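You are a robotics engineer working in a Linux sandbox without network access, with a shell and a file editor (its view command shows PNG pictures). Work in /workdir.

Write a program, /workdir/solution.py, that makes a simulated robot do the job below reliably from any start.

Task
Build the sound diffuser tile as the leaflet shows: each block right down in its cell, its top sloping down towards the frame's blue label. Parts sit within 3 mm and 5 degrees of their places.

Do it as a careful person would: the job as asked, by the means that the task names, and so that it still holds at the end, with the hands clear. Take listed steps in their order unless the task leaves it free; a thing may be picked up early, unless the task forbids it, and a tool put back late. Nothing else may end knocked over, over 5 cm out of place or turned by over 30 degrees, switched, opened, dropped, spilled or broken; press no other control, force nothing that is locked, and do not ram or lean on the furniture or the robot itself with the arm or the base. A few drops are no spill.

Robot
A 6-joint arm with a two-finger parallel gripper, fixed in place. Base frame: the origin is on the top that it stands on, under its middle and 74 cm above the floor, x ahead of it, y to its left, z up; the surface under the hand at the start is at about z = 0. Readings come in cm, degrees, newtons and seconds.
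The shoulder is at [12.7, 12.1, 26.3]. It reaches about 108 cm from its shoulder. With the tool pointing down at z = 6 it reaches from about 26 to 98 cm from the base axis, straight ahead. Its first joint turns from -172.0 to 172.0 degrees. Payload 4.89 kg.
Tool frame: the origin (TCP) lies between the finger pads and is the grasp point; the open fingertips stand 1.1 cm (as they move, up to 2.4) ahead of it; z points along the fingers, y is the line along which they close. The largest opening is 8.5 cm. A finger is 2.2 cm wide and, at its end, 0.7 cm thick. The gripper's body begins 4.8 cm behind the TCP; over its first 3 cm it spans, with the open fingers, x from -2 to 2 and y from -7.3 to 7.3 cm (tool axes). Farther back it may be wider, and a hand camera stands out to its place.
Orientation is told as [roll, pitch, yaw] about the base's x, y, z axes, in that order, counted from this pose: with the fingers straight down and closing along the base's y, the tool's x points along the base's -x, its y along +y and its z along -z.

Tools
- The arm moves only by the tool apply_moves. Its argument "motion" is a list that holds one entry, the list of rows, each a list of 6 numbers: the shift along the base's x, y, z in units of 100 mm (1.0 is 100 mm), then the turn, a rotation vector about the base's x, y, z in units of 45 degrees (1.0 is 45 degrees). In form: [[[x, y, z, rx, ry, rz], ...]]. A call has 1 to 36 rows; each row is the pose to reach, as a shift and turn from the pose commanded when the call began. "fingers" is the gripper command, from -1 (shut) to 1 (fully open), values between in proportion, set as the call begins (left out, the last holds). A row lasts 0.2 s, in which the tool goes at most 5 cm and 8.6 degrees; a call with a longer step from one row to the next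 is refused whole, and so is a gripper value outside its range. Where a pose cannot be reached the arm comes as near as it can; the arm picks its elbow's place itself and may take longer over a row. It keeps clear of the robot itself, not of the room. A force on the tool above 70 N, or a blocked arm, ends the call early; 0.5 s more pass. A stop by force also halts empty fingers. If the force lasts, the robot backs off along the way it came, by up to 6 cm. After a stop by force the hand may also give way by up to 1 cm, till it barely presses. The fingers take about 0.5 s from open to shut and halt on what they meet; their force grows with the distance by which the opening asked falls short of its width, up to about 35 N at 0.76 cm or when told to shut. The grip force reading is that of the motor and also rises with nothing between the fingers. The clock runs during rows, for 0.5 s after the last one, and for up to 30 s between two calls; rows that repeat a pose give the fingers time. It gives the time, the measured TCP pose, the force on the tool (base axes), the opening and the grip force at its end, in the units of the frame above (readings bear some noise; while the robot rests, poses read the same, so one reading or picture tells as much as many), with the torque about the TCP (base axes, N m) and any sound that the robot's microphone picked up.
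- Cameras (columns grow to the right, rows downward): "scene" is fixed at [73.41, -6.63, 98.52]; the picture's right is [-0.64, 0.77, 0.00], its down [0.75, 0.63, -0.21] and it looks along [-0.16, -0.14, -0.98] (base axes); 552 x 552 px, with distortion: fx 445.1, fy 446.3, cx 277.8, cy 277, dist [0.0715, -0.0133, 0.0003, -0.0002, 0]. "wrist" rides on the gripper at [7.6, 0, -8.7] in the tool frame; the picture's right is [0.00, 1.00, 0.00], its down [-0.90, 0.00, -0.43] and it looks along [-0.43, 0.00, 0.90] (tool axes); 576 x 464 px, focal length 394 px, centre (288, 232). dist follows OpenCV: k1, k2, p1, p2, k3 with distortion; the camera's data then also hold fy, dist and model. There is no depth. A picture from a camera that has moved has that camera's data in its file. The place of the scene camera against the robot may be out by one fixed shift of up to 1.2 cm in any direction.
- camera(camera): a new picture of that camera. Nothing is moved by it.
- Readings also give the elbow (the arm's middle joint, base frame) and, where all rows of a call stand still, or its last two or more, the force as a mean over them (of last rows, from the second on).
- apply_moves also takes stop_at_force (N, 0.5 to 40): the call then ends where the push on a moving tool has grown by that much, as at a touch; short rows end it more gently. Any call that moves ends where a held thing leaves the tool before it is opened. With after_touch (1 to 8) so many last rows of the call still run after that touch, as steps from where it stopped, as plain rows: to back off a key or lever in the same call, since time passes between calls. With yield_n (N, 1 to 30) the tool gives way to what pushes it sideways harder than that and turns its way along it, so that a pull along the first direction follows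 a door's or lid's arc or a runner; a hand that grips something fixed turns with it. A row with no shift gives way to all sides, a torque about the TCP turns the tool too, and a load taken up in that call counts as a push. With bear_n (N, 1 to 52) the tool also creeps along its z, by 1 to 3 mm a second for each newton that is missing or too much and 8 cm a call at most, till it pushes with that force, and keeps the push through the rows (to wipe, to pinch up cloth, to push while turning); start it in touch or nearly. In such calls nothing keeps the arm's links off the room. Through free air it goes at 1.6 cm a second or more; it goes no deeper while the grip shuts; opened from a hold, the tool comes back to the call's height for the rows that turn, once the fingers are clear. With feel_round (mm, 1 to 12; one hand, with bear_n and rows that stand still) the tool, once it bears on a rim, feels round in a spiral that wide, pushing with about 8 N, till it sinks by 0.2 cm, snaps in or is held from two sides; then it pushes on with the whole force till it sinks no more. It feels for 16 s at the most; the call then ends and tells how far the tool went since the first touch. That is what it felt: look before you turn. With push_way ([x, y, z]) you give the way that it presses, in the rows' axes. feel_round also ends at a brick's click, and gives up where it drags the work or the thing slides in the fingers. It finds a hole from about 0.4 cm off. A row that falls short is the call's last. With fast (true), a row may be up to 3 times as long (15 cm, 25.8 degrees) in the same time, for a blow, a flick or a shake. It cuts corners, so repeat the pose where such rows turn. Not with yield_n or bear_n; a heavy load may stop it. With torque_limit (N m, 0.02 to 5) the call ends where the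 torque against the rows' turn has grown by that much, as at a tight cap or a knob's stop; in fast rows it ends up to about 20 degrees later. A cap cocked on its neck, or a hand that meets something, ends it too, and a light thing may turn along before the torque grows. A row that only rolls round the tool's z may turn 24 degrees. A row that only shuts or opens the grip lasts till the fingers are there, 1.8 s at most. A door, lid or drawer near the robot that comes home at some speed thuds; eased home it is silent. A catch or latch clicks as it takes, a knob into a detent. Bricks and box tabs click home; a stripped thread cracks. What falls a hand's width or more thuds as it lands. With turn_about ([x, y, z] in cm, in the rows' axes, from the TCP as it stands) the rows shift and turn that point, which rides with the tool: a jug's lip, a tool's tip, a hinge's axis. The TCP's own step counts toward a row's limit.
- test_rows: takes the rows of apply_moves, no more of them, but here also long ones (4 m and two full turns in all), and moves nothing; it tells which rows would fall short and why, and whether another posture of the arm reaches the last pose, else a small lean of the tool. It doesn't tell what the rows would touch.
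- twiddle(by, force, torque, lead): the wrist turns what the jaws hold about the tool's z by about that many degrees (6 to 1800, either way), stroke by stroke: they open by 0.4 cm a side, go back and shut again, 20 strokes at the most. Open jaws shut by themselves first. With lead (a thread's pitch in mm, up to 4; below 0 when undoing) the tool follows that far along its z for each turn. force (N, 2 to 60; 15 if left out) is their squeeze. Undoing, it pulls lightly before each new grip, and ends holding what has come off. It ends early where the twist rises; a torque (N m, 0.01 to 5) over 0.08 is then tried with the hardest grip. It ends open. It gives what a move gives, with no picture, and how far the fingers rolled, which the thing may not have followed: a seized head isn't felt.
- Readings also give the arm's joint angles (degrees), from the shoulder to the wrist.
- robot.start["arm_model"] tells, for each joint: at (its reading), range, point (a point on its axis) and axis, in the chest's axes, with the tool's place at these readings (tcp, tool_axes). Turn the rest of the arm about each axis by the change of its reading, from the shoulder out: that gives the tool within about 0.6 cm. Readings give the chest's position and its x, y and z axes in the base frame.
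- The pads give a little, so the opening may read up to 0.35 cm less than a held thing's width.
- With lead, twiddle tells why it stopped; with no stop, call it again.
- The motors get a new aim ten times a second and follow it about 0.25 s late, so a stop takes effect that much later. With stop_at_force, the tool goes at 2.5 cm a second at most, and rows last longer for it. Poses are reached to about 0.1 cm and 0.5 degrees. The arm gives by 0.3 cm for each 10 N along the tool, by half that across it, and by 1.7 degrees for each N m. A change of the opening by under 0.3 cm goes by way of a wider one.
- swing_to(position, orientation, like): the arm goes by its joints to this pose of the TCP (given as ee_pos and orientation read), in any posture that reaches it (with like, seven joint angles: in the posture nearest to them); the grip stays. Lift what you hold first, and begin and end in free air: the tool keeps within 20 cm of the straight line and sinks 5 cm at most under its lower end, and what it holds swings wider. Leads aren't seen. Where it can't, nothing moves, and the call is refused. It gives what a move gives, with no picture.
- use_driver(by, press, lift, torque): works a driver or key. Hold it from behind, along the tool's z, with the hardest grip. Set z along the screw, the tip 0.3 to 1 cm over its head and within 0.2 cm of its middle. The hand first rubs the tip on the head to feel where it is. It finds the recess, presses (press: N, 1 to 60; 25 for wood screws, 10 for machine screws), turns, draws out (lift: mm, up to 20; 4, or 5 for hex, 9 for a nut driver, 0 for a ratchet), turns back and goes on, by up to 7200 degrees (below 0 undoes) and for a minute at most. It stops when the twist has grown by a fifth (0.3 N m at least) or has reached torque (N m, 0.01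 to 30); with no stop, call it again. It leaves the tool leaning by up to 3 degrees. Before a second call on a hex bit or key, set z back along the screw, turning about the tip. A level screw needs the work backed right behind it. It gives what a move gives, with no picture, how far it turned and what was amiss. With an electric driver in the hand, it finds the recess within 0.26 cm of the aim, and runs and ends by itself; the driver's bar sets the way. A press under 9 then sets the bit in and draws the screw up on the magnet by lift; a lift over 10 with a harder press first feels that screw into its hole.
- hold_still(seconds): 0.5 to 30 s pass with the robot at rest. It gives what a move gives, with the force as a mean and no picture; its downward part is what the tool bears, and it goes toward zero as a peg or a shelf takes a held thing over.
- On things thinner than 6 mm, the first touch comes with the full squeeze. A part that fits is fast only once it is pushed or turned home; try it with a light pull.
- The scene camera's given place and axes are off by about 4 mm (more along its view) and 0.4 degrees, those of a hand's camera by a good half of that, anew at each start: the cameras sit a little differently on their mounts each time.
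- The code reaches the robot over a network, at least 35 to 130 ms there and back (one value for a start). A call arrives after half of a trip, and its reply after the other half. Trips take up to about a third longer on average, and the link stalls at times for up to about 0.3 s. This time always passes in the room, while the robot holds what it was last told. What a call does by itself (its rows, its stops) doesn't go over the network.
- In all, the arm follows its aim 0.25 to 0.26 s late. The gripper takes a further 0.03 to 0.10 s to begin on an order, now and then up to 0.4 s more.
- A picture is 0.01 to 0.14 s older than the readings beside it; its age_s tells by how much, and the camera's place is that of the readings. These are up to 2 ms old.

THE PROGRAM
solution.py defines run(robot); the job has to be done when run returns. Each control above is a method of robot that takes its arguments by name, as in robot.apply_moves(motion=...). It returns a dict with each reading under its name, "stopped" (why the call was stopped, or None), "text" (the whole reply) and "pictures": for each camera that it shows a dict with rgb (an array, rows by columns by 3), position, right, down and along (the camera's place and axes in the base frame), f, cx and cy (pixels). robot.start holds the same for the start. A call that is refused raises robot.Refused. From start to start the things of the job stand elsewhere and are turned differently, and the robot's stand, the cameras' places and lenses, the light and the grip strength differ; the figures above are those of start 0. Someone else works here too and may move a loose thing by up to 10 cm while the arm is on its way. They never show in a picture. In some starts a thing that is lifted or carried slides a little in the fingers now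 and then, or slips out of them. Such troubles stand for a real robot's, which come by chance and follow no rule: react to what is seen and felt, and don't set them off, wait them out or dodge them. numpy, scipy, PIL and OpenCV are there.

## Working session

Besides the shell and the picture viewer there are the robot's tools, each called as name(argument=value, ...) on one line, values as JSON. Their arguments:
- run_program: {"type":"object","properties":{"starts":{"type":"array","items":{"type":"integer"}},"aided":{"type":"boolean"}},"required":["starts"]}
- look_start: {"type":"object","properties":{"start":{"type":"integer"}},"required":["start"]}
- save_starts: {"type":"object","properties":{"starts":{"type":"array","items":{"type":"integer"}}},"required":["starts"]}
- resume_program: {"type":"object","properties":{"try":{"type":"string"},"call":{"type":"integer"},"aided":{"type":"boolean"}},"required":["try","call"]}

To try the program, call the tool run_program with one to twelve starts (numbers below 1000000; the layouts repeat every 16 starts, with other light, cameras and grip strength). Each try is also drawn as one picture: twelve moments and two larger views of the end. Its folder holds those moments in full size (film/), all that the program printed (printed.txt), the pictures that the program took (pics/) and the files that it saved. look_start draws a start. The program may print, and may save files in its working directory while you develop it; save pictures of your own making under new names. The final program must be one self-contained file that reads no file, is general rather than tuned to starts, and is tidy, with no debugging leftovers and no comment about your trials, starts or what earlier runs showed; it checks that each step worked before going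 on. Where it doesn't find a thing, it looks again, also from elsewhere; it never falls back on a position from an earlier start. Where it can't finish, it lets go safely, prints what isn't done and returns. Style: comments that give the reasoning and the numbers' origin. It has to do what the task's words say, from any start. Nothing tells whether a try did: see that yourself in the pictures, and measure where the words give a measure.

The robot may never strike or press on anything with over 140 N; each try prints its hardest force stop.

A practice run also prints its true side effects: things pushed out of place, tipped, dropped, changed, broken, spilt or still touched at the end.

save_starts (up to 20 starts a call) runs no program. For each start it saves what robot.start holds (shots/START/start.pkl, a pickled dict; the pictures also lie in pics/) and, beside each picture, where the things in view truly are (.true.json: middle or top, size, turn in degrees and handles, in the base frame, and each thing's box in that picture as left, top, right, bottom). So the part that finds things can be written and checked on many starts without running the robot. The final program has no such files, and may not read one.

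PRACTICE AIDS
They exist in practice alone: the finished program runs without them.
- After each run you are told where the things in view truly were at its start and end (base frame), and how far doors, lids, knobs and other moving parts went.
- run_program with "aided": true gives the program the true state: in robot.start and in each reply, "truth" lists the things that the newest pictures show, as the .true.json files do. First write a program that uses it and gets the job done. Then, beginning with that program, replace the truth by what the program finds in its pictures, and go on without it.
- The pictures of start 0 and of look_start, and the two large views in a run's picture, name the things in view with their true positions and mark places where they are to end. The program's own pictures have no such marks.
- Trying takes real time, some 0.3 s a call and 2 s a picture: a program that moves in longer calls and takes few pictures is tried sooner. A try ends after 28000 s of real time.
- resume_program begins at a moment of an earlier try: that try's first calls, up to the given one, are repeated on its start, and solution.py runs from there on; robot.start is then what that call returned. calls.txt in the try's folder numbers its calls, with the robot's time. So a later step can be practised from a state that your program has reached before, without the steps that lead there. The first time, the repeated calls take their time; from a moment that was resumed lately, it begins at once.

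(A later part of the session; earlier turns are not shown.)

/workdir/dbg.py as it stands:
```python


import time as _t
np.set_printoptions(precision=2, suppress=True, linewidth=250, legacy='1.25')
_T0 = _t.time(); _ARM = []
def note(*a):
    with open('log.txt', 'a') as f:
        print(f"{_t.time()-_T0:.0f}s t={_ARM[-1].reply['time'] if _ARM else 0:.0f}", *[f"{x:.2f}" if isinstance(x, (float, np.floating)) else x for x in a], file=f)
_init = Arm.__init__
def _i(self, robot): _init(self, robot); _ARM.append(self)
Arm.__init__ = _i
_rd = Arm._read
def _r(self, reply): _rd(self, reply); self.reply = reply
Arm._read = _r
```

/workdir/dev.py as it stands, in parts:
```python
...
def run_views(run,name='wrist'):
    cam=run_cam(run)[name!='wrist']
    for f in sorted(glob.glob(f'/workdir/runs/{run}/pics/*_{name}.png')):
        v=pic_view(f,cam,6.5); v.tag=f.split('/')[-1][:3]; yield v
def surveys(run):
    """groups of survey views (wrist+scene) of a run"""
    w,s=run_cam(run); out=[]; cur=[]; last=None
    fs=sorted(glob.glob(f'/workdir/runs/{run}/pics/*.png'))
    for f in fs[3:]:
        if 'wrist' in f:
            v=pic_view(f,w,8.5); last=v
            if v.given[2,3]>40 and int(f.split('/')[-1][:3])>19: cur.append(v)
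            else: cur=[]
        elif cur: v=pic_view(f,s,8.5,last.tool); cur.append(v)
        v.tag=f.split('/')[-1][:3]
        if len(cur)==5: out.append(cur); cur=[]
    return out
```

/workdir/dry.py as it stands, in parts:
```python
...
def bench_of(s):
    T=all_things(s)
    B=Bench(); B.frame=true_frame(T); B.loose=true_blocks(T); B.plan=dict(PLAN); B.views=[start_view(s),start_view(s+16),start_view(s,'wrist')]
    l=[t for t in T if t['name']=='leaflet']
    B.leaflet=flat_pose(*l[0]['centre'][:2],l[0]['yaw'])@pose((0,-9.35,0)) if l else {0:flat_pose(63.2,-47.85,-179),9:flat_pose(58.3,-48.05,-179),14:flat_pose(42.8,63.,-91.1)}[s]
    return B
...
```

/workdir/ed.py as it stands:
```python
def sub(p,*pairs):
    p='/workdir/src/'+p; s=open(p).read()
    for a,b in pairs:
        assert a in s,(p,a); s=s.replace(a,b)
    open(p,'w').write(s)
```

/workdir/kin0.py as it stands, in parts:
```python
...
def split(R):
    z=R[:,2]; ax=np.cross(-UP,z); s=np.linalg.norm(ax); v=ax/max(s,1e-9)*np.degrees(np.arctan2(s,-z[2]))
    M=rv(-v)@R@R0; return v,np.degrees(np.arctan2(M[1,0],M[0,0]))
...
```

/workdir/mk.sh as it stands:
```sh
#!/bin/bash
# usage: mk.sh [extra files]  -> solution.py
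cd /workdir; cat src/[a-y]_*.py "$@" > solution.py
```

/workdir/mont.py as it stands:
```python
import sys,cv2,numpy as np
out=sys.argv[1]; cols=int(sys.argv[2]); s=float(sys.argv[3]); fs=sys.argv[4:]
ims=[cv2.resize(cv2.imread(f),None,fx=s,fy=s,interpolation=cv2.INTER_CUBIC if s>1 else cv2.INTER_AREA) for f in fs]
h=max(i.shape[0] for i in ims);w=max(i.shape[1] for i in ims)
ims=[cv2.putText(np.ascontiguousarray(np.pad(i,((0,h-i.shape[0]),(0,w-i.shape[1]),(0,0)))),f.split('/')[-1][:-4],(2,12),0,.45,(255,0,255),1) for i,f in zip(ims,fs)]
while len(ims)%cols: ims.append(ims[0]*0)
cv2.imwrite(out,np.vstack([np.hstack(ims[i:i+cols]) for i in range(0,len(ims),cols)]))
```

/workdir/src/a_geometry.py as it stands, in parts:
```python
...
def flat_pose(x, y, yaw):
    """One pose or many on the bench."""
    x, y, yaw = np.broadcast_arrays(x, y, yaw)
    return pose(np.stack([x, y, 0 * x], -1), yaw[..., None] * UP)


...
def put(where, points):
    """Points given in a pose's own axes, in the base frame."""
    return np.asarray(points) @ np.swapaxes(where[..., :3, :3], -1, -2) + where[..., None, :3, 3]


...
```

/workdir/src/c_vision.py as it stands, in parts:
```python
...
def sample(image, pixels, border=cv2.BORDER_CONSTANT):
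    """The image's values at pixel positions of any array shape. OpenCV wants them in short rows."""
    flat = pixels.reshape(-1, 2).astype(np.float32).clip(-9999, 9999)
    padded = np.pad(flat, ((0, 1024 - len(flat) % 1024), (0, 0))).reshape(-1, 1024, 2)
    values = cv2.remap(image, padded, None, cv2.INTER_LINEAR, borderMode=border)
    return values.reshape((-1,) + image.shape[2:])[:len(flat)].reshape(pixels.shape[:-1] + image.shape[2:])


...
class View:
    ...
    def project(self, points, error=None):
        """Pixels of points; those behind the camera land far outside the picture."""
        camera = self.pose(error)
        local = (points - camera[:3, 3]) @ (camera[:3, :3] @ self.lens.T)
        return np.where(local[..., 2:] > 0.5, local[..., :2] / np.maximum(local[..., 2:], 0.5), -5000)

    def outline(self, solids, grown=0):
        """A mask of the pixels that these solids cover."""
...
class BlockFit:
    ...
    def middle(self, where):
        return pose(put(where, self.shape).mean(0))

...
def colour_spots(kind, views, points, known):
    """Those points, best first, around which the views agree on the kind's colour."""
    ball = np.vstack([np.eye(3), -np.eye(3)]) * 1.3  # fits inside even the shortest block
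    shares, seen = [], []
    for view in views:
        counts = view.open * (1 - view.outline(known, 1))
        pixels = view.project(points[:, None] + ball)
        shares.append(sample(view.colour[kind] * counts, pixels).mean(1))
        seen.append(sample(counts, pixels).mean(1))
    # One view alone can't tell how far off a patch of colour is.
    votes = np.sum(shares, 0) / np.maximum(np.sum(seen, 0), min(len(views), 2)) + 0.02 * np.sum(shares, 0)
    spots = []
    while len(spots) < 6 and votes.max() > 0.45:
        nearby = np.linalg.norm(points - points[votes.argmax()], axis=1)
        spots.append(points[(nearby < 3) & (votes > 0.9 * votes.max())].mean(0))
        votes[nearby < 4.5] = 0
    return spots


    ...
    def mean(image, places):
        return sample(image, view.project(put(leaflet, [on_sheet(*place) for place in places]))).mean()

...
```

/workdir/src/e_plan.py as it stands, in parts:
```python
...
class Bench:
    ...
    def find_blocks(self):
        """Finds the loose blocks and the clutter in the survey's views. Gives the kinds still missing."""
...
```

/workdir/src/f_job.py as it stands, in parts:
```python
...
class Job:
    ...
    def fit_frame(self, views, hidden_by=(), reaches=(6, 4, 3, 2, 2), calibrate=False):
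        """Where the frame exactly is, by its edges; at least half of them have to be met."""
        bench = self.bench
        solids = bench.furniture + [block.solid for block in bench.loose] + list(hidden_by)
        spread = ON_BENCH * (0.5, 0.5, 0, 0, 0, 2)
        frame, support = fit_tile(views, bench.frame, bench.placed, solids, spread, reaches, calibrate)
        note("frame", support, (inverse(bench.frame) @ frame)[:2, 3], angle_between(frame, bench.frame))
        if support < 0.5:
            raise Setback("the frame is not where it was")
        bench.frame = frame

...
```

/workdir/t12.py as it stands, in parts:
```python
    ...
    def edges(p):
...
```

```bash
cd /workdir && cp -r src src_v3 && python - <<'EOF'
from ed import sub
sub('c_vision.py',
('''    shares, seen = [], []
    for view in views:
        counts = view.open * (1 - view.outline(known, 1))
        pixels = view.project(points[:, None] + ball)
        shares.append(sample(view.colour[kind] * counts, pixels).mean(1))
        seen.append(sample(counts, pixels).mean(1))
    # One view alone can't tell how far off a patch of colour is.
    votes = np.sum(shares, 0) / np.maximum(np.sum(seen, 0), min(len(views), 2)) + 0.02 * np.sum(shares, 0)
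    spots = []
    while len(spots) < 6 and votes.max() > 0.45:
''','''    ring = put(flat_pose(0, 0, np.arange(0, 360, 30)), [(8, 0, 0)])[:, 0]  # goes round even the longest
    coloured = seen = around = seen_around = 0
    for view in views:
        counts = view.open * (1 - view.outline(known, 1))
        maps = np.dstack([view.colour[kind] * counts, counts])
        inner, outer = (sample(maps, view.project(points[:, None] + shape)).mean(1).T for shape in (ball, ring))
        coloured, seen = coloured + inner[0], seen + inner[1]
        around, seen_around = around + inner[1] * outer[0], seen_around + inner[1] * outer[1]
    # One view alone can't tell how far off a patch of colour is, so it gives half of the votes.
    votes = coloured / np.maximum(seen, 2) + 0.02 * coloured
    # Neighbours fill up to a quarter of the ring; the edge of a pale wall or floor fills half of it.
    votes[around > 0.4 * seen_around] = 0
    spots = []
    while len(spots) < 20 and votes.max() > 0.4:
'''))
s=open('dev.py').read()
s=s.replace("        v.tag=f.split('/')[-1][:3]\n        if len(cur)==5","        else: continue\n        v.tag=f.split('/')[-1][:3]\n        if len(cur)==5")
open('dev.py','w').write(s)
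EOF
cat > t47.py <<'EOF'
exec(open('dry.py').read().split("if __name__")[0])
part=int(sys.argv[1]); C=[]
def note(*a):
    if a[0]=='   cand' and a[1]=='white': C.append((a[2],a[3],a[5]))
runs=[r[5:] for r in sorted(glob.glob('runs/0*_start*')) if r[5:8] in('026','027','028','030','031')]
for run in runs[part::2]:
    s=int(run.split('start')[1]); S=surveys(run)
    if not S: continue
    B=bench_of(s%16); B.views=S[0]; T=B.loose; C.clear(); t=time.time()
    miss=B.find_blocks()
    def true(m,kind): return any(x.kind==kind and np.linalg.norm(x.middle-m)<1.5 for x in T)
    false=[(b.kind,b.middle.round(0)) for b in B.loose if not true(b.middle,b.kind)]
    print(run,miss,false,'true',[round(float(q),2) for f,m,q in C if true(m,'white') and q>.55],'false max',round(max([0]+[q for f,m,q in C if not true(m,'white')]),2),len(C),f'{time.time()-t:.0f}s',flush=True)
EOF
export OMP_NUM_THREADS=1; (timeout 560 python t47.py 0 > /tmp/o0 2>&1 &) ; timeout 560 python t47.py 1 > /tmp/o1 2>&1; sleep 10; cat /tmp/o0 /tmp/o1 | cut -c1-200
```

```text
026_start1013 [] [] true [0.85, 0.83, 0.77] false max 0.59 20 8s
026_start1029 [] [] true [0.83, 0.87, 0.73, 0.75, 0.83] false max 0.69 40 43s
026_start1050 [] [] true [0.91, 0.88, 0.89] false max 0.55 20 8s
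026_start1055 [] [] true [0.9, 0.87, 0.9] false max 0.54 20 8s
027_start48 [] [] true [0.95, 0.89, 0.79] false max 0.54 20 8s
027_start51 [] [] true [0.92, 0.94, 0.88] false max 0.6 17 8s
026_start1016 [] [] true [0.86, 0.87, 0.88, 0.6] false max 0.58 20 8s
026_start1044 [] [] true [0.89, 0.88, 0.9] false max 0.61 20 9s
026_start1051 [] [('white', array([ 19., -25.,   4.]))] true [0.84, 0.9] false max 0.85 20 8s
026_start1059 [] [] true [0.92, 0.95, 0.88, 0.63] false max 0.67 20 10s
027_start50 [] [] true [0.9, 0.9, 0.91] false max 0.61 19 12s
027_start53 [] [] true [0.88, 0.89, 0.85] false max 0.61 20 10s
027_start57 [] [] true [0.86, 0.9, 0.89] false max 0.56 20 8s
027_start60 [] [] true [0.87, 0.88, 0.9] false max 0.65 20 8s
028_start67 [] [] true [0.9, 0.92, 0.62, 0.88] false max 0.56 20 7sbash:  8206 Killed                     timeout 560 python t47.py 1 > /tmp/o1 2>&1
```

```bash
cd /workdir && pgrep -af "t47.py"; free -m | head -2; grep -n "def colour_spots" -A26 src/c_vision.py; python - <<'EOF'
s=open('/workdir/dev.py').read()
s=s.replace("def surveys(run):","def surveys(run,most=99):").replace("        if len(cur)==5: out.append(cur); cur=[]\n","        if len(cur)==5: out.append(cur); cur=[]\n        if len(out)>=most: break\n")
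open('/workdir/dev.py','w').write(s)
s=open('/workdir/t47.py').read().replace("surveys(run)","surveys(run,1)").replace("runs[part::2]","[r for r in runs if r[:3] in sys.argv[2:]][part::2]")
open('/workdir/t47.py','w').write(s)
EOF
export OMP_NUM_THREADS=1; timeout 540 python t47.py 0 028 030 031 > /tmp/o0 2>&1 & timeout 540 python t47.py 1 028 030 031 > /tmp/o1 2>&1; wait; cat /tmp/o0 /tmp/o1 | cut -c1-200
```

```text
               total        used        free      shared  buff/cache   available
Mem:            3984         279        3791          13          75        3705
418:def colour_spots(kind, views, points, known):
419-    """Those points, best first, around which the views agree on the kind's colour."""
420-    ball = np.vstack([np.eye(3), -np.eye(3)]) * 1.3  # fits inside even the shortest block
421-    ring = put(flat_pose(0, 0, np.arange(0, 360, 30)), [(8, 0, 0)])[:, 0]  # goes round even the longest
422-    coloured = seen = around = seen_around = 0
423-    for view in views:
424-        counts = view.open * (1 - view.outline(known, 1))
425-        maps = np.dstack([view.colour[kind] * counts, counts])
426-        inner, outer = (sample(maps, view.project(points[:, None] + shape)).mean(1).T for shape in (ball, ring))
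427-        coloured, seen = coloured + inner[0], seen + inner[1]
428-        around, seen_around = around + inner[1] * outer[0], seen_around + inner[1] * outer[1]
429-    # One view alone can't tell how far off a patch of colour is, so it gives half of the votes.
430-    votes = coloured / np.maximum(seen, 2) + 0.02 * coloured
431-    # Neighbours fill up to a quarter of the ring; the edge of a pale wall or floor fills half of it.
432-    votes[around > 0.4 * seen_around] = 0
433-    spots = []
434-    while len(spots) < 20 and votes.max() > 0.4:
435-        nearby = np.linalg.norm(points - points[votes.argmax()], axis=1)
436-        spots.append(points[(nearby < 3) & (votes > 0.9 * votes.max())].mean(0))
437-        votes[nearby < 4.5] = 0
438-    return spots
439-
440-
441-def find_leaflet(views):
442-    """Looks for what any such leaflet shows: a map of coloured cells in a brown border, on a sheet
443-    of white paper that stands on wood. Places are told along and up the sheet."""
444-    def ring(x, y):
028_start115 [] [] true [0.91, 0.94, 0.9] false max 0.58 16 9s
028_start83 [] [] true [0.86, 0.86, 0.86, 0.56] false max 0.57 20 9s
030_start131 [] [] true [0.78, 0.88, 0.78] false max 0.63 20 10s
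030_start68 [] [] true [0.93, 0.9, 0.89] false max 0.64 20 10s
030_start70 [] [] true [0.87, 0.89, 0.93] false max 0.69 19 14s
030_start72 [] [] true [0.81, 0.86, 0.87] false max 0.61 20 12s
030_start75 [] [('white', array([ 18., -25.,   4.]))] true [0.79, 0.87] false max 0.77 20 9s
030_start78 [] [] true [0.94, 0.88, 0.86] false max 0.56 20 10s
031_start107 [] [('white', array([ 19., -25.,   4.]))] true [0.86, 0.91] false max 0.8 20 9s
031_start66 [] [] true [0.85, 0.93, 0.92] false max 0.55 20 9s
031_start76 [] [] true [0.87, 0.88, 0.88, 0.58] false max 0.67 20 9s
031_start81 [] [] true [0.93, 0.92, 0.91] false max 0.63 18 8s
031_start87 [] [] true [0.88, 0.87, 0.91] false max 0.58 20 9s
031_start93 [] [] true [0.93, 0.93, 0.88] false max 0.57 20 9s
028_start67 [] [] true [0.9, 0.92, 0.62, 0.88] false max 0.56 20 7s
028_start99 [] [] true [0.92, 0.94, 0.89] false max 0.74 19 7s
030_start65 [] [] true [0.87, 0.92, 0.9] false max 0.59 19 7s
030_start69 ['teal'] [] true [0.86, 0.87, 0.85] false max 0.58 20 10s
030_start71 [] [] true [0.82, 0.81, 0.89] false max 0.74 20 9s
030_start73 [] [] true [0.85, 0.88, 0.85] false max 0.55 19 9s
030_start77 [] [] true [0.92, 0.92, 0.87] false max 0.54 19 9s
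030_start79 [] [] true [0.91, 0.9, 0.89] false max 0.6 20 10s
031_start64 [] [] true [0.89, 0.93, 0.79] false max 0.53 19 16s
031_start74 [] [] true [0.93, 0.86, 0.91] false max 0.52 18 9s
031_start80 [] [] true [0.93, 0.89, 0.79, 0.66] false max 0.54 20 9s
031_start84 [] [] true [0.9, 0.89, 0.92] false max 0.7 20 11s
031_start91 [] [('white', array([ 19., -25.,   4.]))] true [0.87, 0.91] false max 0.79 20 9s
031_start94 [] [] true [0.78, 0.82, 0.79] false max 0.65 20 27s
```

```bash
cd /workdir && grep "cand teal\|survey" runs/030_start69/log.txt | cut -c1-120; cat > t48.py <<'EOF'
exec(open('dry.py').read().split("if __name__")[0])
def note(*a):
    if a[0]=='   cand' and a[1]=='teal': print(*a)
B=bench_of(5); B.views=surveys('030_start69',1)[0]; print([v.tag for v in B.views],[b.middle.round(1) for b in B.loose if b.kind=='teal'])
print(B.find_blocks())
for v in B.views:
    print(v.tag,[ (sample(v.open,v.project(np.array([p]))).round(1),sample(v.colour['teal'],v.project(np.array([p]))).round(1)) for p in ((47.9,-19.9,3.1),(85.9,-8.2,3.1),(39.7,-23.9,3.1))])
EOF
python t48.py
```

```text
48s t=38    cand teal False [ 47.8  -20.04   3.07] 1.00 0.84 (0.86739445, 1.0)
48s t=38    cand teal False [ 39.6  -23.99   3.07] 1.00 0.83 (0.85991997, 1.0)
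48s t=38    cand teal False [85.56 -8.5   3.08] 1.00 0.73 (0.85854006, 1.0)
61s t=38    cand teal True [85.75 -7.9   3.08] 1.00 0.57 (0.81948763, 1.0)
62s t=38 survey ['teal'] 28 [('r', 89.2, -40.6, 5.6, -60, 1.0), ('r', 32.5, -46.4, 5.6, 19, 1.0), ('t', 47.8, -20.0, 3.1
90s t=56    cand teal False [ 47.81 -20.04   3.08] 1.00 0.79 (0.8686992, 1.0)
91s t=56    cand teal False [85.98 -8.42  3.07] 1.00 0.84 (0.8747344, 1.0)
91s t=56    cand teal False [ 39.61 -24.02   3.07] 1.00 0.83 (0.86147815, 1.0)
92s t=56    cand teal False [ 47.55 -19.82   3.08] 1.00 0.26 (0.0, 0.15634875)
110s t=56 survey [] 22 [('r', 89.2, -40.6, 5.6, -60, 1.0), ('r', 32.5, -46.4, 5.6, 19, 1.0), ('t', 47.8, -20.0, 3.1, 41,
['022', '023', '025', '028', '029'] [array([ 47.9, -19.9,   3.1]), array([85.9, -8.2,  3.1]), array([ 39.7, -23.9,   3.1])]
   cand teal False [ 47.81 -20.04   3.07] 0.9999999999999999 0.8380966744897987 (np.float32(0.86087096), np.float32(1.0))
   cand teal False [ 39.61 -23.99   3.07] 1.0 0.829444617360866 (np.float32(0.85991997), np.float32(1.0))
   cand teal False [85.57 -8.5   3.07] 0.9999999999999999 0.727258651601101 (np.float32(0.86361206), np.float32(1.0))
   cand teal True [85.98 -8.41  3.07] 0.9999999999999999 0.8174530750996245 (np.float32(0.87607193), np.float32(1.0))
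[]
022 [(array([1.], dtype=float32), array([1.], dtype=float32)), (array([0.], dtype=float32), array([0.], dtype=float32)), (array([1.], dtype=float32), array([1.], dtype=float32))]
023 [(array([1.], dtype=float32), array([1.], dtype=float32)), (array([1.], dtype=float32), array([1.], dtype=float32)), (array([1.], dtype=float32), array([1.], dtype=float32))]
025 [(array([1.], dtype=float32), array([1.], dtype=float32)), (array([1.], dtype=float32), array([1.], dtype=float32)), (array([1.], dtype=float32), array([1.], dtype=float32))]
028 [(array([0.], dtype=float32), array([0.], dtype=float32)), (array([1.], dtype=float32), array([1.], dtype=float32)), (array([0.], dtype=float32), array([0.], dtype=float32))]
029 [(array([1.], dtype=float32), array([1.], dtype=float32)), (array([1.], dtype=float32), array([1.], dtype=float32)), (array([1.], dtype=float32), array([1.], dtype=float32))]
```

```bash
cd /workdir && python - <<'EOF'
from ed import sub
sub('f_job.py',
('''        """Where the frame exactly is, by its edges; at least half of them have to be met."""
''','''        """Where the frame exactly is, by its edges. Even from afar and full of blocks it meets about
        half of them; once it has been moved, a tenth are met by chance."""
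'''),
('''        if support < 0.5:
''','''        if support < 0.35:
'''))
EOF
./mk.sh dbg.py; python -c "import ast;ast.parse(open('solution.py').read())"
```

```text
(no output)
```

run_program(starts=[96,112,147,85,86,88,89,92,95,110,123,103])

```text
start 96: the program ran to its end; ended at 690 s after 292 calls; force stops 0; side effects: none; picture: runs/032_start96/film.png
truly, at the start (base frame, cm): diffuser frame middle [61.9, -28.7, 1.3], turned 178.0 degrees; short diffuser block middle [81.6, -28.3, 2.3], turned -55.0 degrees; short diffuser block middle [33.1, -18.1, 2.3], turned -162.0 degrees; medium diffuser block middle [46.2, -17.1, 3.5], turned 7.0 degrees; medium diffuser block middle [77.6, -12.1, 3.5], turned 60.0 degrees; medium diffuser block middle [45.9, -42.9, 3.5], turned 83.0 degrees; tall diffuser block middle [80.0, -42.1, 4.8], turned -92.0 degrees; tall diffuser block middle [24.5, -27.3, 4.8], turned 172.0 degrees; tall diffuser block middle [90.3, -33.4, 4.8], turned -40.0 degrees; tallest diffuser block middle [34.1, -31.4, 6.0], turned 173.0 degrees; tallest diffuser block middle [92.3, -23.9, 6.0], turned 81.0 degrees
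truly, at the end (base frame, cm): diffuser frame middle [61.2, -28.2, 1.3], turned -180.0 degrees; short diffuser block middle [63.7, -33.0, 3.4], turned -180.0 degrees; short diffuser block middle [63.7, -23.3, 3.4], turned -180.0 degrees; medium diffuser block middle [53.9, -33.0, 4.6], turned -180.0 degrees; medium diffuser block middle [68.5, -23.2, 4.6], turned -180.0 degrees; medium diffuser block middle [58.8, -28.1, 4.6], turned -180.0 degrees; tall diffuser block middle [68.6, -33.0, 5.9], turned -180.0 degrees; tall diffuser block middle [53.9, -28.2, 5.9], turned -179.0 degrees; tall diffuser block middle [58.8, -23.3, 5.9], turned -180.0 degrees; tallest diffuser block middle [63.7, -28.1, 7.1], turned -180.0 degrees; tallest diffuser block middle [58.7, -33.0, 7.1], turned -180.0 degrees; leaflet middle [63.2, -57.2, 20.3], turned -179.0 degrees
Looking again: the frame is not where it was.
Looking again: no white block can be gripped.
Looking again: a white block is not where it was.
Looking again: the block slipped out.
The tile is built.

start 112: the program ran to its end; ended at 533 s after 261 calls; force stops 0; side effects: none; picture: runs/032_start112/film.png
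truly, at the start (base frame, cm): diffuser frame middle [61.9, -28.7, 1.3], turned 178.0 degrees; short diffuser block middle [81.6, -28.3, 2.3], turned -55.0 degrees; short diffuser block middle [33.1, -18.1, 2.3], turned -162.0 degrees; medium diffuser block middle [46.2, -17.1, 3.5], turned 7.0 degrees; medium diffuser block middle [77.6, -12.1, 3.5], turned 60.0 degrees; medium diffuser block middle [45.9, -42.9, 3.5], turned 83.0 degrees; tall diffuser block middle [80.0, -42.1, 4.8], turned -92.0 degrees; tall diffuser block middle [24.5, -27.3, 4.8], turned 172.0 degrees; tall diffuser block middle [90.3, -33.4, 4.8], turned -40.0 degrees; tallest diffuser block middle [34.1, -31.4, 6.0], turned 173.0 degrees; tallest diffuser block middle [92.3, -23.9, 6.0], turned 81.0 degrees; output valve middle [16.4, -29.0, 5.5], turned 180.0 degrees; small valve middle [13.4, -23.0, 3.9], turned 180.0 degrees; leaflet middle [63.2, -57.2, 20.3], turned -179.0 degrees; valve shield middle [15.7, -37.5, 2.7], turned 0.0 degrees; rectifier valve middle [10.2, -29.0, 5.7], turned -180.0 degrees
truly, at the end (base frame, cm): diffuser frame middle [61.9, -28.7, 1.3], turned 178.0 degrees; short diffuser block middle [64.2, -33.7, 3.4], turned 178.0 degrees; short diffuser block middle [64.5, -23.9, 3.4], turned 178.0 degrees; medium diffuser block middle [54.4, -33.3, 4.6], turned 178.0 degrees; medium diffuser block middle [69.4, -24.2, 4.6], turned 178.0 degrees; medium diffuser block middle [59.5, -28.7, 4.6], turned 178.0 degrees; tall diffuser block middle [69.1, -33.9, 5.9], turned 178.0 degrees; tall diffuser block middle [54.6, -28.4, 5.9], turned 178.0 degrees; tall diffuser block middle [59.7, -23.8, 5.9], turned 178.0 degrees; tallest diffuser block middle [59.3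, -33.5, 7.1], turned 178.0 degrees; tallest diffuser block middle [64.4, -28.9, 7.1], turned 178.0 degrees; leaflet middle [63.2, -57.2, 20.3], turned -179.0 degrees
Looking again: the block slipped out.
Looking again: the block slipped out.
Looking again: the block was lost in lifting it.
The tile is built.

start 147: the program ran to its end; ended at 532 s after 252 calls; force stops 0; side effects: none; picture: runs/032_start147/film.png
truly, at the start (base frame, cm): diffuser frame middle [14.2, -57.0, 1.3], turned 137.0 degrees; short diffuser block middle [32.7, -41.3, 2.3], turned -113.0 degrees; short diffuser block middle [10.4, -30.5, 2.3], turned 104.0 degrees; medium diffuser block middle [24.1, -31.8, 3.5], turned -51.0 degrees; medium diffuser block middle [42.4, -65.6, 3.5], turned 0.0 degrees; medium diffuser block middle [4.0, -34.9, 3.5], turned 58.0 degrees; tall diffuser block middle [27.3, -65.9, 4.8], turned 134.0 degrees; tall diffuser block middle [-10.1, -27.3, 4.8], turned 17.0 degrees; tall diffuser block middle [31.9, -71.9, 4.8], turned 36.0 degrees; tallest diffuser block middle [-6.7, -44.8, 6.0], turned 108.0 degrees; tallest diffuser block middle [32.3, -80.8, 6.0], turned -38.0 degrees; leaflet middle [-2.2, -71.5, 20.3], turned 135.0 degrees
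truly, at the end (base frame, cm): diffuser frame middle [14.4, -56.9, 1.3], turned 137.0 degrees; short diffuser block middle [12.9, -62.1, 3.4], turned 137.0 degrees; short diffuser block middle [19.5, -55.0, 3.4], turned 137.0 degrees; medium diffuser block middle [12.6, -55.2, 4.6], turned 137.0 degrees; medium diffuser block middle [23.1, -58.3, 4.6], turned 137.0 degrees; medium diffuser block middle [5.7, -55.5, 4.6], turned 137.0 degrees; tall diffuser block middle [16.5, -65.5, 5.9], turned 137.0 degrees; tall diffuser block middle [9.0, -51.9, 5.9], turned 137.0 degrees; tall diffuser block middle [15.9, -51.6, 5.9], turned 137.0 degrees; tallest diffuser block middle [16.2, -58.6, 7.1], turned 137.0 degrees; tallest diffuser block middle [9.3, -58.8, 7.1], turned 137.0 degrees; leaflet middle [-2.2, -71.5, 20.3], turned 135.0 degrees
The tile is built.

start 85: the program ran to its end; ended at 491 s after 224 calls; force stops 0; side effects: none; picture: runs/032_start85/film.png
truly, at the start (base frame, cm): diffuser frame middle [55.8, -41.3, 1.3], turned 3.0 degrees; short diffuser block middle [81.8, -24.9, 2.3], turned -120.0 degrees; short diffuser block middle [30.4, -24.1, 2.3], turned 167.0 degrees; medium diffuser block middle [47.9, -19.9, 3.5], turned 41.0 degrees; medium diffuser block middle [85.9, -8.2, 3.5], turned 95.0 degrees; medium diffuser block middle [39.7, -23.9, 3.5], turned 75.0 degrees; tall diffuser block middle [72.7, -33.5, 4.8], turned 44.0 degrees; tall diffuser block middle [26.7, -33.6, 4.8], turned 161.0 degrees; tall diffuser block middle [81.2, -42.5, 4.8], turned 42.0 degrees; tallest diffuser block middle [32.6, -46.3, 6.0], turned 20.0 degrees; tallest diffuser block middle [89.3, -40.3, 6.0], turned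 -60.0 degrees; output valve middle [11.4, -29.0, 5.5], turned 180.0 degrees
truly, at the end (base frame, cm): diffuser frame middle [55.7, -37.7, 1.3], turned -5.0 degrees; short diffuser block middle [52.9, -42.4, 3.4], turned -5.0 degrees; short diffuser block middle [53.7, -32.7, 3.4], turned -5.0 degrees; medium diffuser block middle [63.4, -33.5, 4.6], turned -5.0 degrees; medium diffuser block middle [48.1, -42.0, 4.6], turned -5.0 degrees; medium diffuser block middle [58.2, -38.0, 4.6], turned -5.0 degrees; tall diffuser block middle [48.8, -32.3, 5.9], turned -5.0 degrees; tall diffuser block middle [57.8, -42.8, 5.9], turned -5.0 degrees; tall diffuser block middle [63.0, -38.4, 5.9], turned -5.0 degrees; tallest diffuser block middle [58.6, -33.1, 7.1], turned -4.0 degrees; tallest diffuser block middle [53.3, -37.6, 7.1], turned -5.0 degrees; leaflet middle [58.0, -57.4, 20.3], turned 180.0 degrees
The tile is built.

start 86: the program ran to its end; ended at 553 s after 235 calls; force stops 0; side effects: none; picture: runs/032_start86/film.png
truly, at the start (base frame, cm): diffuser frame middle [68.1, -34.8, 1.3], turned 35.0 degrees; short diffuser block middle [74.7, -14.5, 2.3], turned -94.0 degrees; short diffuser block middle [38.1, -20.7, 2.3], turned 148.0 degrees; medium diffuser block middle [62.3, -14.7, 3.5], turned 9.0 degrees; medium diffuser block middle [88.7, -10.4, 3.5], turned -114.0 degrees; medium diffuser block middle [47.1, -23.4, 3.5], turned 83.0 degrees; tall diffuser block middle [93.3, -29.2, 4.8], turned -44.0 degrees; tall diffuser block middle [33.1, -36.1, 4.8], turned -97.0 degrees; tall diffuser block middle [87.6, -39.5, 4.8], turned 23.0 degrees; tallest diffuser block middle [41.6, -31.3, 6.0], turned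 170.0 degrees; tallest diffuser block middle [101.0, -38.4, 6.0], turned 34.0 degrees; small valve middle [18.4, -23.0, 3.9], turned 180.0 degrees; output valve middle [21.4, -29.0, 5.5], turned 180.0 degrees
truly, at the end (base frame, cm): diffuser frame middle [59.9, -32.0, 1.3], turned 32.0 degrees; short diffuser block middle [55.2, -29.2, 3.4], turned 33.0 degrees; short diffuser block middle [60.5, -37.4, 3.4], turned 33.0 degrees; medium diffuser block middle [62.0, -30.7, 4.6], turned 33.0 degrees; medium diffuser block middle [56.3, -40.0, 4.6], turned 32.0 degrees; medium diffuser block middle [63.5, -23.9, 4.6], turned 33.0 degrees; tall diffuser block middle [66.1, -28.0, 5.9], turned 33.0 degrees; tall diffuser block middle [64.6, -34.8, 5.9], turned 33.0 degrees; tall diffuser block middle [51.1, -31.7, 5.9], turned 33.0 degrees; tallest diffuser block middle [59.4, -26.5, 7.1], turned 33.0 degrees; tallest diffuser block middle [57.9, -33.3, 7.1], turned 32.0 degrees; leaflet middle [68.6, -56.8, 20.3], turned -180.0 degrees; output valve middle [21.4, -29.0, 5.5], turned 180.0 degrees
Looking again: the frame is not where it was.
The tile is built.

start 88: the program ran to its end; ended at 402 s after 191 calls; force stops 0; side effects: none; picture: runs/032_start88/film.png
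truly, at the start (base frame, cm): diffuser frame middle [47.6, -36.3, 1.3], turned -65.0 degrees; short diffuser block middle [67.1, -20.7, 2.3], turned -117.0 degrees; short diffuser block middle [14.6, -32.2, 2.3], turned -154.0 degrees; medium diffuser block middle [37.5, -16.1, 3.5], turned -52.0 degrees; medium diffuser block middle [80.0, -28.8, 3.5], turned -170.0 degrees; medium diffuser block middle [30.0, -25.1, 3.5], turned 62.0 degrees; tall diffuser block middle [65.8, -32.6, 4.8], turned -66.0 degrees; tall diffuser block middle [21.7, -40.7, 4.8], turned 18.0 degrees; tall diffuser block middle [68.4, -39.5, 4.8], turned -4.0 degrees; tallest diffuser block middle [28.8, -39.7, 6.0], turned -16.0 degrees; tallest diffuser block middle [78.4, -41.7, 6.0], turned 104.0 degrees; leaflet middle [47.5, -57.5, 20.3], turned -178.0 degrees; valve shield middle [0.7, -37.5, 2.7], turned 0.0 degrees; output valve middle [1.4, -29.0, 5.5], turned 180.0 degrees
truly, at the end (base frame, cm): diffuser frame middle [47.5, -36.4, 1.3], turned -65.0 degrees; short diffuser block middle [51.0, -32.2, 3.4], turned -65.0 degrees; short diffuser block middle [42.1, -36.3, 3.4], turned -65.0 degrees; medium diffuser block middle [48.6, -38.7, 4.6], turned -65.0 degrees; medium diffuser block middle [40.1, -31.8, 4.6], turned -65.0 degrees; medium diffuser block middle [55.1, -41.0, 4.6], turned -65.0 degrees; tall diffuser block middle [48.9, -27.7, 5.9], turned -65.0 degrees; tall diffuser block middle [50.6, -43.1, 5.9], turned -65.0 degrees; tall diffuser block middle [44.2, -40.7, 5.9], turned -65.0 degrees; tallest diffuser block middle [53.0, -36.6, 7.1], turned -65.0 degrees; tallest diffuser block middle [46.5, -34.2, 7.1], turned -65.0 degrees; leaflet middle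 [47.5, -57.5, 20.3], turned -178.0 degrees
The tile is built.

start 89: the program ran to its end; ended at 455 s after 223 calls; force stops 0; side effects: none; picture: runs/032_start89/film.png
truly, at the start (base frame, cm): diffuser frame middle [59.4, -38.8, 1.3], turned 80.0 degrees; short diffuser block middle [69.8, -15.6, 2.3], turned -125.0 degrees; short diffuser block middle [30.4, -15.0, 2.3], turned -148.0 degrees; medium diffuser block middle [44.4, -22.6, 3.5], turned 132.0 degrees; medium diffuser block middle [85.3, -24.1, 3.5], turned 122.0 degrees; medium diffuser block middle [41.9, -33.3, 3.5], turned 90.0 degrees; tall diffuser block middle [74.6, -32.7, 4.8], turned -154.0 degrees; tall diffuser block middle [32.2, -43.7, 4.8], turned 87.0 degrees; tall diffuser block middle [78.9, -40.5, 4.8], turned 16.0 degrees; tallest diffuser block middle [41.6, -42.9, 6.0], turned 144.0 degrees; tallest diffuser block middle [90.9, -37.0, 6.0], turned -172.0 degrees; leaflet middle [58.4, -57.4, 20.3], turned -179.0 degrees
truly, at the end (base frame, cm): diffuser frame middle [59.4, -34.5, 1.3], turned 96.0 degrees; short diffuser block middle [54.8, -37.4, 3.4], turned 96.0 degrees; short diffuser block middle [64.5, -36.4, 3.4], turned 96.0 degrees; medium diffuser block middle [59.2, -32.1, 4.6], turned 96.0 degrees; medium diffuser block middle [65.0, -41.3, 4.6], turned 96.0 degrees; medium diffuser block middle [53.8, -27.7, 4.6], turned 96.0 degrees; tall diffuser block middle [64.0, -31.5, 5.9], turned 96.0 degrees; tall diffuser block middle [58.7, -27.2, 5.9], turned 96.0 degrees; tall diffuser block middle [55.3, -42.3, 5.9], turned 96.0 degrees; tallest diffuser block middle [54.3, -32.6, 7.1], turned 96.0 degrees; tallest diffuser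 block middle [59.7, -36.9, 7.1], turned 96.0 degrees; leaflet middle [58.4, -57.4, 20.3], turned -179.0 degrees
The tile is built.

start 92: the program ran to its end; ended at 404 s after 193 calls; force stops 0; side effects: none; picture: runs/032_start92/film.png
truly, at the start (base frame, cm): diffuser frame middle [52.0, -33.6, 1.3], turned 170.0 degrees; short diffuser block middle [70.5, -22.7, 2.3], turned -113.0 degrees; short diffuser block middle [29.2, -19.7, 2.3], turned -177.0 degrees; medium diffuser block middle [38.8, -16.4, 3.5], turned 23.0 degrees; medium diffuser block middle [85.7, -10.0, 3.5], turned 99.0 degrees; medium diffuser block middle [31.6, -30.4, 3.5], turned 85.0 degrees; tall diffuser block middle [72.9, -33.7, 4.8], turned 163.0 degrees; tall diffuser block middle [22.2, -37.1, 4.8], turned -105.0 degrees; tall diffuser block middle [75.0, -41.2, 4.8], turned -21.0 degrees; tallest diffuser block middle [31.2, -40.5, 6.0], turned 66.0 degrees; tallest diffuser block middle [87.3, -44.3, 6.0], turned 137.0 degrees; leaflet middle [53.0, -57.4, 20.3], turned 180.0 degrees; valve shield middle [5.7, -37.5, 2.7], turned 0.0 degrees; output valve middle [6.4, -29.0, 5.5], turned 180.0 degrees
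truly, at the end (base frame, cm): diffuser frame middle [52.1, -33.3, 1.3], turned 170.0 degrees; short diffuser block middle [53.7, -38.5, 3.4], turned 170.0 degrees; short diffuser block middle [55.3, -28.9, 3.4], turned 170.0 degrees; medium diffuser block middle [49.6, -32.9, 4.6], turned 170.0 degrees; medium diffuser block middle [60.1, -29.7, 4.6], turned 170.0 degrees; medium diffuser block middle [44.1, -36.9, 4.6], turned 170.0 degrees; tall diffuser block middle [58.4, -39.3, 5.9], turned 170.0 degrees; tall diffuser block middle [44.8, -32.1, 5.9], turned 171.0 degrees; tall diffuser block middle [50.5, -28.1, 5.9], turned 171.0 degrees; tallest diffuser block middle [48.9, -37.7, 7.1], turned 170.0 degrees; tallest diffuser block middle [54.4, -33.7, 7.1], turned 170.0 degrees; leaflet middle [53.0, -57.4, 20.3], turned 180.0 degrees
The tile is built.

start 95: the program ran to its end; ended at 423 s after 204 calls; force stops 0; side effects: none; picture: runs/032_start95/film.png
truly, at the start (base frame, cm): diffuser frame middle [61.9, -36.7, 1.3], turned 173.0 degrees; short diffuser block middle [73.1, -13.6, 2.3], turned -92.0 degrees; short diffuser block middle [33.9, -16.0, 2.3], turned 156.0 degrees; medium diffuser block middle [43.8, -23.3, 3.5], turned 110.0 degrees; medium diffuser block middle [85.4, -11.3, 3.5], turned 31.0 degrees; medium diffuser block middle [41.1, -32.5, 3.5], turned 100.0 degrees; tall diffuser block middle [69.8, -20.6, 4.8], turned -161.0 degrees; tall diffuser block middle [33.4, -31.6, 4.8], turned 113.0 degrees; tall diffuser block middle [88.2, -38.2, 4.8], turned 83.0 degrees; tallest diffuser block middle [37.6, -39.5, 6.0], turned -173.0 degrees; tallest diffuser block middle [89.9, -24.0, 6.0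], turned -156.0 degrees; output valve middle [16.4, -29.0, 5.5], turned 180.0 degrees; small valve middle [13.4, -23.0, 3.9], turned 180.0 degrees; rectifier valve middle [10.2, -29.0, 5.7], turned -180.0 degrees; valve shield middle [15.7, -37.5, 2.7], turned 0.0 degrees; small valve middle [7.2, -23.0, 3.9], turned 180.0 degrees
truly, at the end (base frame, cm): diffuser frame middle [61.9, -36.5, 1.3], turned 174.0 degrees; short diffuser block middle [64.9, -31.9, 3.4], turned 174.0 degrees; short diffuser block middle [63.8, -41.6, 3.4], turned 174.0 degrees; medium diffuser block middle [59.5, -36.3, 4.6], turned 174.0 degrees; medium diffuser block middle [69.8, -32.4, 4.6], turned 174.0 degrees; medium diffuser block middle [54.1, -40.6, 4.6], turned 174.0 degrees; tall diffuser block middle [68.7, -42.2, 5.9], turned 174.0 degrees; tall diffuser block middle [54.7, -35.7, 5.9], turned 174.0 degrees; tall diffuser block middle [60.1, -31.4, 5.9], turned 174.0 degrees; tallest diffuser block middle [59.0, -41.1, 7.1], turned 174.0 degrees; tallest diffuser block middle [64.4, -36.8, 7.1], turned 174.0 degrees; leaflet middle [63.5, -57.6, 20.3], turned -179.0 degrees
The tile is built.

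start 110: the program ran to its end; ended at 194 s after 145 calls; force stops 0; side effects: none; picture: runs/032_start110/film.png
truly, at the start (base frame, cm): diffuser frame middle [23.0, 63.2, 1.3], turned -89.0 degrees; short diffuser block middle [13.4, 83.3, 2.3], turned -18.0 degrees; short diffuser block middle [7.6, 37.7, 2.3], turned -114.0 degrees; medium diffuser block middle [15.4, 47.8, 3.5], turned 97.0 degrees; medium diffuser block middle [24.2, 89.5, 3.5], turned 139.0 degrees; medium diffuser block middle [34.1, 47.6, 3.5], turned 168.0 degrees; tall diffuser block middle [27.2, 80.3, 4.8], turned -13.0 degrees; tall diffuser block middle [26.6, 36.4, 4.8], turned 152.0 degrees; tall diffuser block middle [38.5, 86.8, 4.8], turned 165.0 degrees; tallest diffuser block middle [37.3, 35.1, 6.0], turned -150.0 degrees; tallest diffuser block middle [33.6, 95.3, 6.0], turned -132.0 degrees
truly, at the end (base frame, cm): diffuser frame middle [23.0, 63.2, 1.3], turned -89.0 degrees; short diffuser block middle [13.4, 83.3, 2.3], turned -18.0 degrees; short diffuser block middle [7.6, 37.7, 2.3], turned -114.0 degrees; medium diffuser block middle [15.4, 47.8, 3.5], turned 97.0 degrees; medium diffuser block middle [24.2, 89.5, 3.5], turned 139.0 degrees; medium diffuser block middle [34.1, 47.6, 3.5], turned 168.0 degrees; tall diffuser block middle [27.2, 80.3, 4.8], turned -13.0 degrees; tall diffuser block middle [26.6, 36.4, 4.8], turned 152.0 degrees; tall diffuser block middle [38.5, 86.8, 4.8], turned 165.0 degrees; tallest diffuser block middle [37.3, 35.1, 6.0], turned -150.0 degrees; tallest diffuser block middle [33.6, 95.3, 6.0], turned -132.0 degrees
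Looking again: there is no clear way.
Looking again: there is no clear way.
Looking again: there is no clear way.
Looking again: there is no clear way.
Looking again: there is no clear way.
Looking again: there is no clear way.
Looking again: there is no clear way.
Looking again: there is no clear way.
Looking again: there is no clear way.
Looking again: there is no clear way.
Looking again: there is no clear way.
Looking again: there is no clear way.
Looking again: there is no clear way.
Looking again: there is no clear way.
Looking again: there is no clear way.
Looking again: there is no clear way.
Looking again: there is no clear way.
Looking again: there is no clear way.
Looking again: there is no clear way.
Looking again: there is no clear way.
Looking again: there is no clear way.
Looking again: there is no clear way.
Looking again: there is no clear way.
Looking again: there is no clear way.
Looking again: there is no clear way.
Looking again: there is no clear way.
Looking again: there is no clear way.
Looking again: there is no clear way.
Looking again: there is no clear way.
Looking again: there is no clear way.
Looking again: there is no clear way.
Looking again: there is no clear way.
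Looking again: there is no clear way.
Looking again: there is no clear way.
Looking again: there is no clear way.
Looking again: there is no clear way.
Not done: the leaflet wasn't read, so no block is set in.

start 123: the program ran to its end; ended at 465 s after 202 calls; force stops 0; side effects: none; picture: runs/032_start123/film.png
truly, at the start (base frame, cm): diffuser frame middle [55.6, -26.7, 1.3], turned 83.0 degrees; short diffuser block middle [73.5, -19.4, 2.3], turned -97.0 degrees; short diffuser block middle [27.8, -28.7, 2.3], turned -150.0 degrees; medium diffuser block middle [39.5, -23.5, 3.5], turned -21.0 degrees; medium diffuser block middle [84.9, -20.4, 3.5], turned -11.0 degrees; tall diffuser block middle [79.9, -31.6, 4.8], turned 165.0 degrees; tall diffuser block middle [18.5, -25.2, 4.8], turned 102.0 degrees; tall diffuser block middle [72.9, -40.9, 4.8], turned -11.0 degrees; tallest diffuser block middle [29.9, -42.0, 6.0], turned -1.0 degrees; tallest diffuser block middle [89.3, -29.5, 6.0], turned -74.0 degrees; leaflet middle [58.2, -57.6, 20.3], turned 180.0 degrees
truly, at the end (base frame, cm): diffuser frame middle [55.9, -26.7, 1.3], turned 84.0 degrees; short diffuser block middle [50.8, -28.6, 3.4], turned 84.0 degrees; short diffuser block middle [60.5, -29.7, 3.4], turned 84.0 degrees; medium diffuser block middle [51.8, -19.0, 4.6], turned 84.0 degrees; medium diffuser block middle [60.0, -34.5, 4.6], turned 84.0 degrees; medium diffuser block middle [56.2, -24.3, 4.6], turned 84.0 degrees; tall diffuser block middle [61.0, -24.8, 5.9], turned 84.0 degrees; tall diffuser block middle [56.7, -19.5, 5.9], turned 84.0 degrees; tall diffuser block middle [50.3, -33.5, 5.9], turned 84.0 degrees; tallest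 diffuser block middle [51.3, -23.8, 7.1], turned 84.0 degrees; tallest diffuser block middle [55.7, -29.2, 7.1], turned 84.0 degrees; leaflet middle [58.2, -57.6, 20.3], turned 180.0 degrees
The tile is built.

start 103: the program ran to its end; ended at 443 s after 212 calls; force stops 0; side effects: none; picture: runs/032_start103/film.png
truly, at the start (base frame, cm): diffuser frame middle [67.7, -35.8, 1.3], turned -98.0 degrees; short diffuser block middle [84.2, -23.1, 2.3], turned -118.0 degrees; short diffuser block middle [38.4, -23.2, 2.3], turned -151.0 degrees; medium diffuser block middle [51.5, -22.6, 3.5], turned 38.0 degrees; medium diffuser block middle [81.3, -7.5, 3.5], turned 167.0 degrees; medium diffuser block middle [48.5, -33.9, 3.5], turned 161.0 degrees; tall diffuser block middle [84.0, -39.3, 4.8], turned -161.0 degrees; tall diffuser block middle [40.4, -31.7, 4.8], turned 38.0 degrees; tall diffuser block middle [92.0, -33.1, 4.8], turned 19.0 degrees; tallest diffuser block middle [45.3, -41.8, 6.0], turned 174.0 degrees; tallest diffuser block middle [97.3, -25.5, 6.0], turned -144.0 degrees
truly, at the end (base frame, cm): diffuser frame middle [67.7, -34.9, 1.3], turned -82.0 degrees; short diffuser block middle [72.2, -31.8, 3.4], turned -82.0 degrees; short diffuser block middle [62.6, -33.2, 3.4], turned -82.0 degrees; medium diffuser block middle [68.1, -37.3, 4.6], turned -81.0 degrees; medium diffuser block middle [61.9, -28.4, 4.6], turned -81.0 degrees; medium diffuser block middle [73.7, -41.4, 4.6], turned -81.0 degrees; tall diffuser block middle [71.5, -27.0, 5.9], turned -82.0 degrees; tall diffuser block middle [63.3, -38.0, 5.9], turned -82.0 degrees; tall diffuser block middle [68.8, -42.1, 5.9], turned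 -81.0 degrees; tallest diffuser block middle [73.0, -36.6, 7.1], turned -82.0 degrees; tallest diffuser block middle [67.4, -32.5, 7.1], turned -82.0 degrees; leaflet middle [67.8, -56.8, 20.3], turned 179.0 degrees
The tile is built.
```

```bash
cd /workdir && head -8 runs/032_start110/log.txt | cut -c1-200; grep -c bearings runs/032_start110/log.txt; grep bearings runs/032_start110/log.txt | awk '{print $4,$5,$6,$7,$8}' | sort | uniq -c | sort -rn | head -5; ls runs/032_start110/pics | head -12 | tr '\n' ' '; cat runs/032_start110/pics/000_scene.json; python mont.py v/a.png 2 1 runs/032_start110/pics/000_scene.png $(ls runs/032_start110/pics/*scene.png | sed -n 2p)
```

```text
4s t=5 bearings 0 0.76 [43.24 62.23]
6s t=5 SETBACK there is no clear way None [-3.82 33.06 45.01] 
10s t=10 bearings 0 0.76 [43.34 62.63]
12s t=10 SETBACK there is no clear way None [-3.76 33.   45.02] 
16s t=15 bearings 0 0.76 [43.34 62.64]
18s t=15 SETBACK there is no clear way None [-3.75 33.   45.01] 
23s t=20 bearings 0 0.76 [43.34 62.62]
25s t=20 SETBACK there is no clear way None [-3.68 32.95 45.02] 
36
      5 0 0.76 [43.34 62.62] 
      2 0 0.76 [43.36 62.62] 
      2 0 0.76 [43.35 62.63] 
      2 0 0.76 [43.35 62.62] 
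      2 0 0.76 [43.34 62.64] 
000_scene.json 000_scene.png 000_wrist.json 000_wrist.png 003_scene.json 003_scene.png 007_scene.json 007_scene.png 011_scene.json 011_scene.png 016_scene.json 016_scene.png {"position": [3.01, 74.93, 105.13], "right": [-0.7854, -0.619, 0.0], "down": [-0.6007, 0.7621, -0.2416], "along": [0.1496, -0.1898, -0.9704], "f": 444.2, "cx": 277.8, "cy": 277.0, "fy": 445.4, "dist": [0.0715, -0.0133, 0.0003, -0.0002, 0], "model": "radial", "age_s": 0.089}
```

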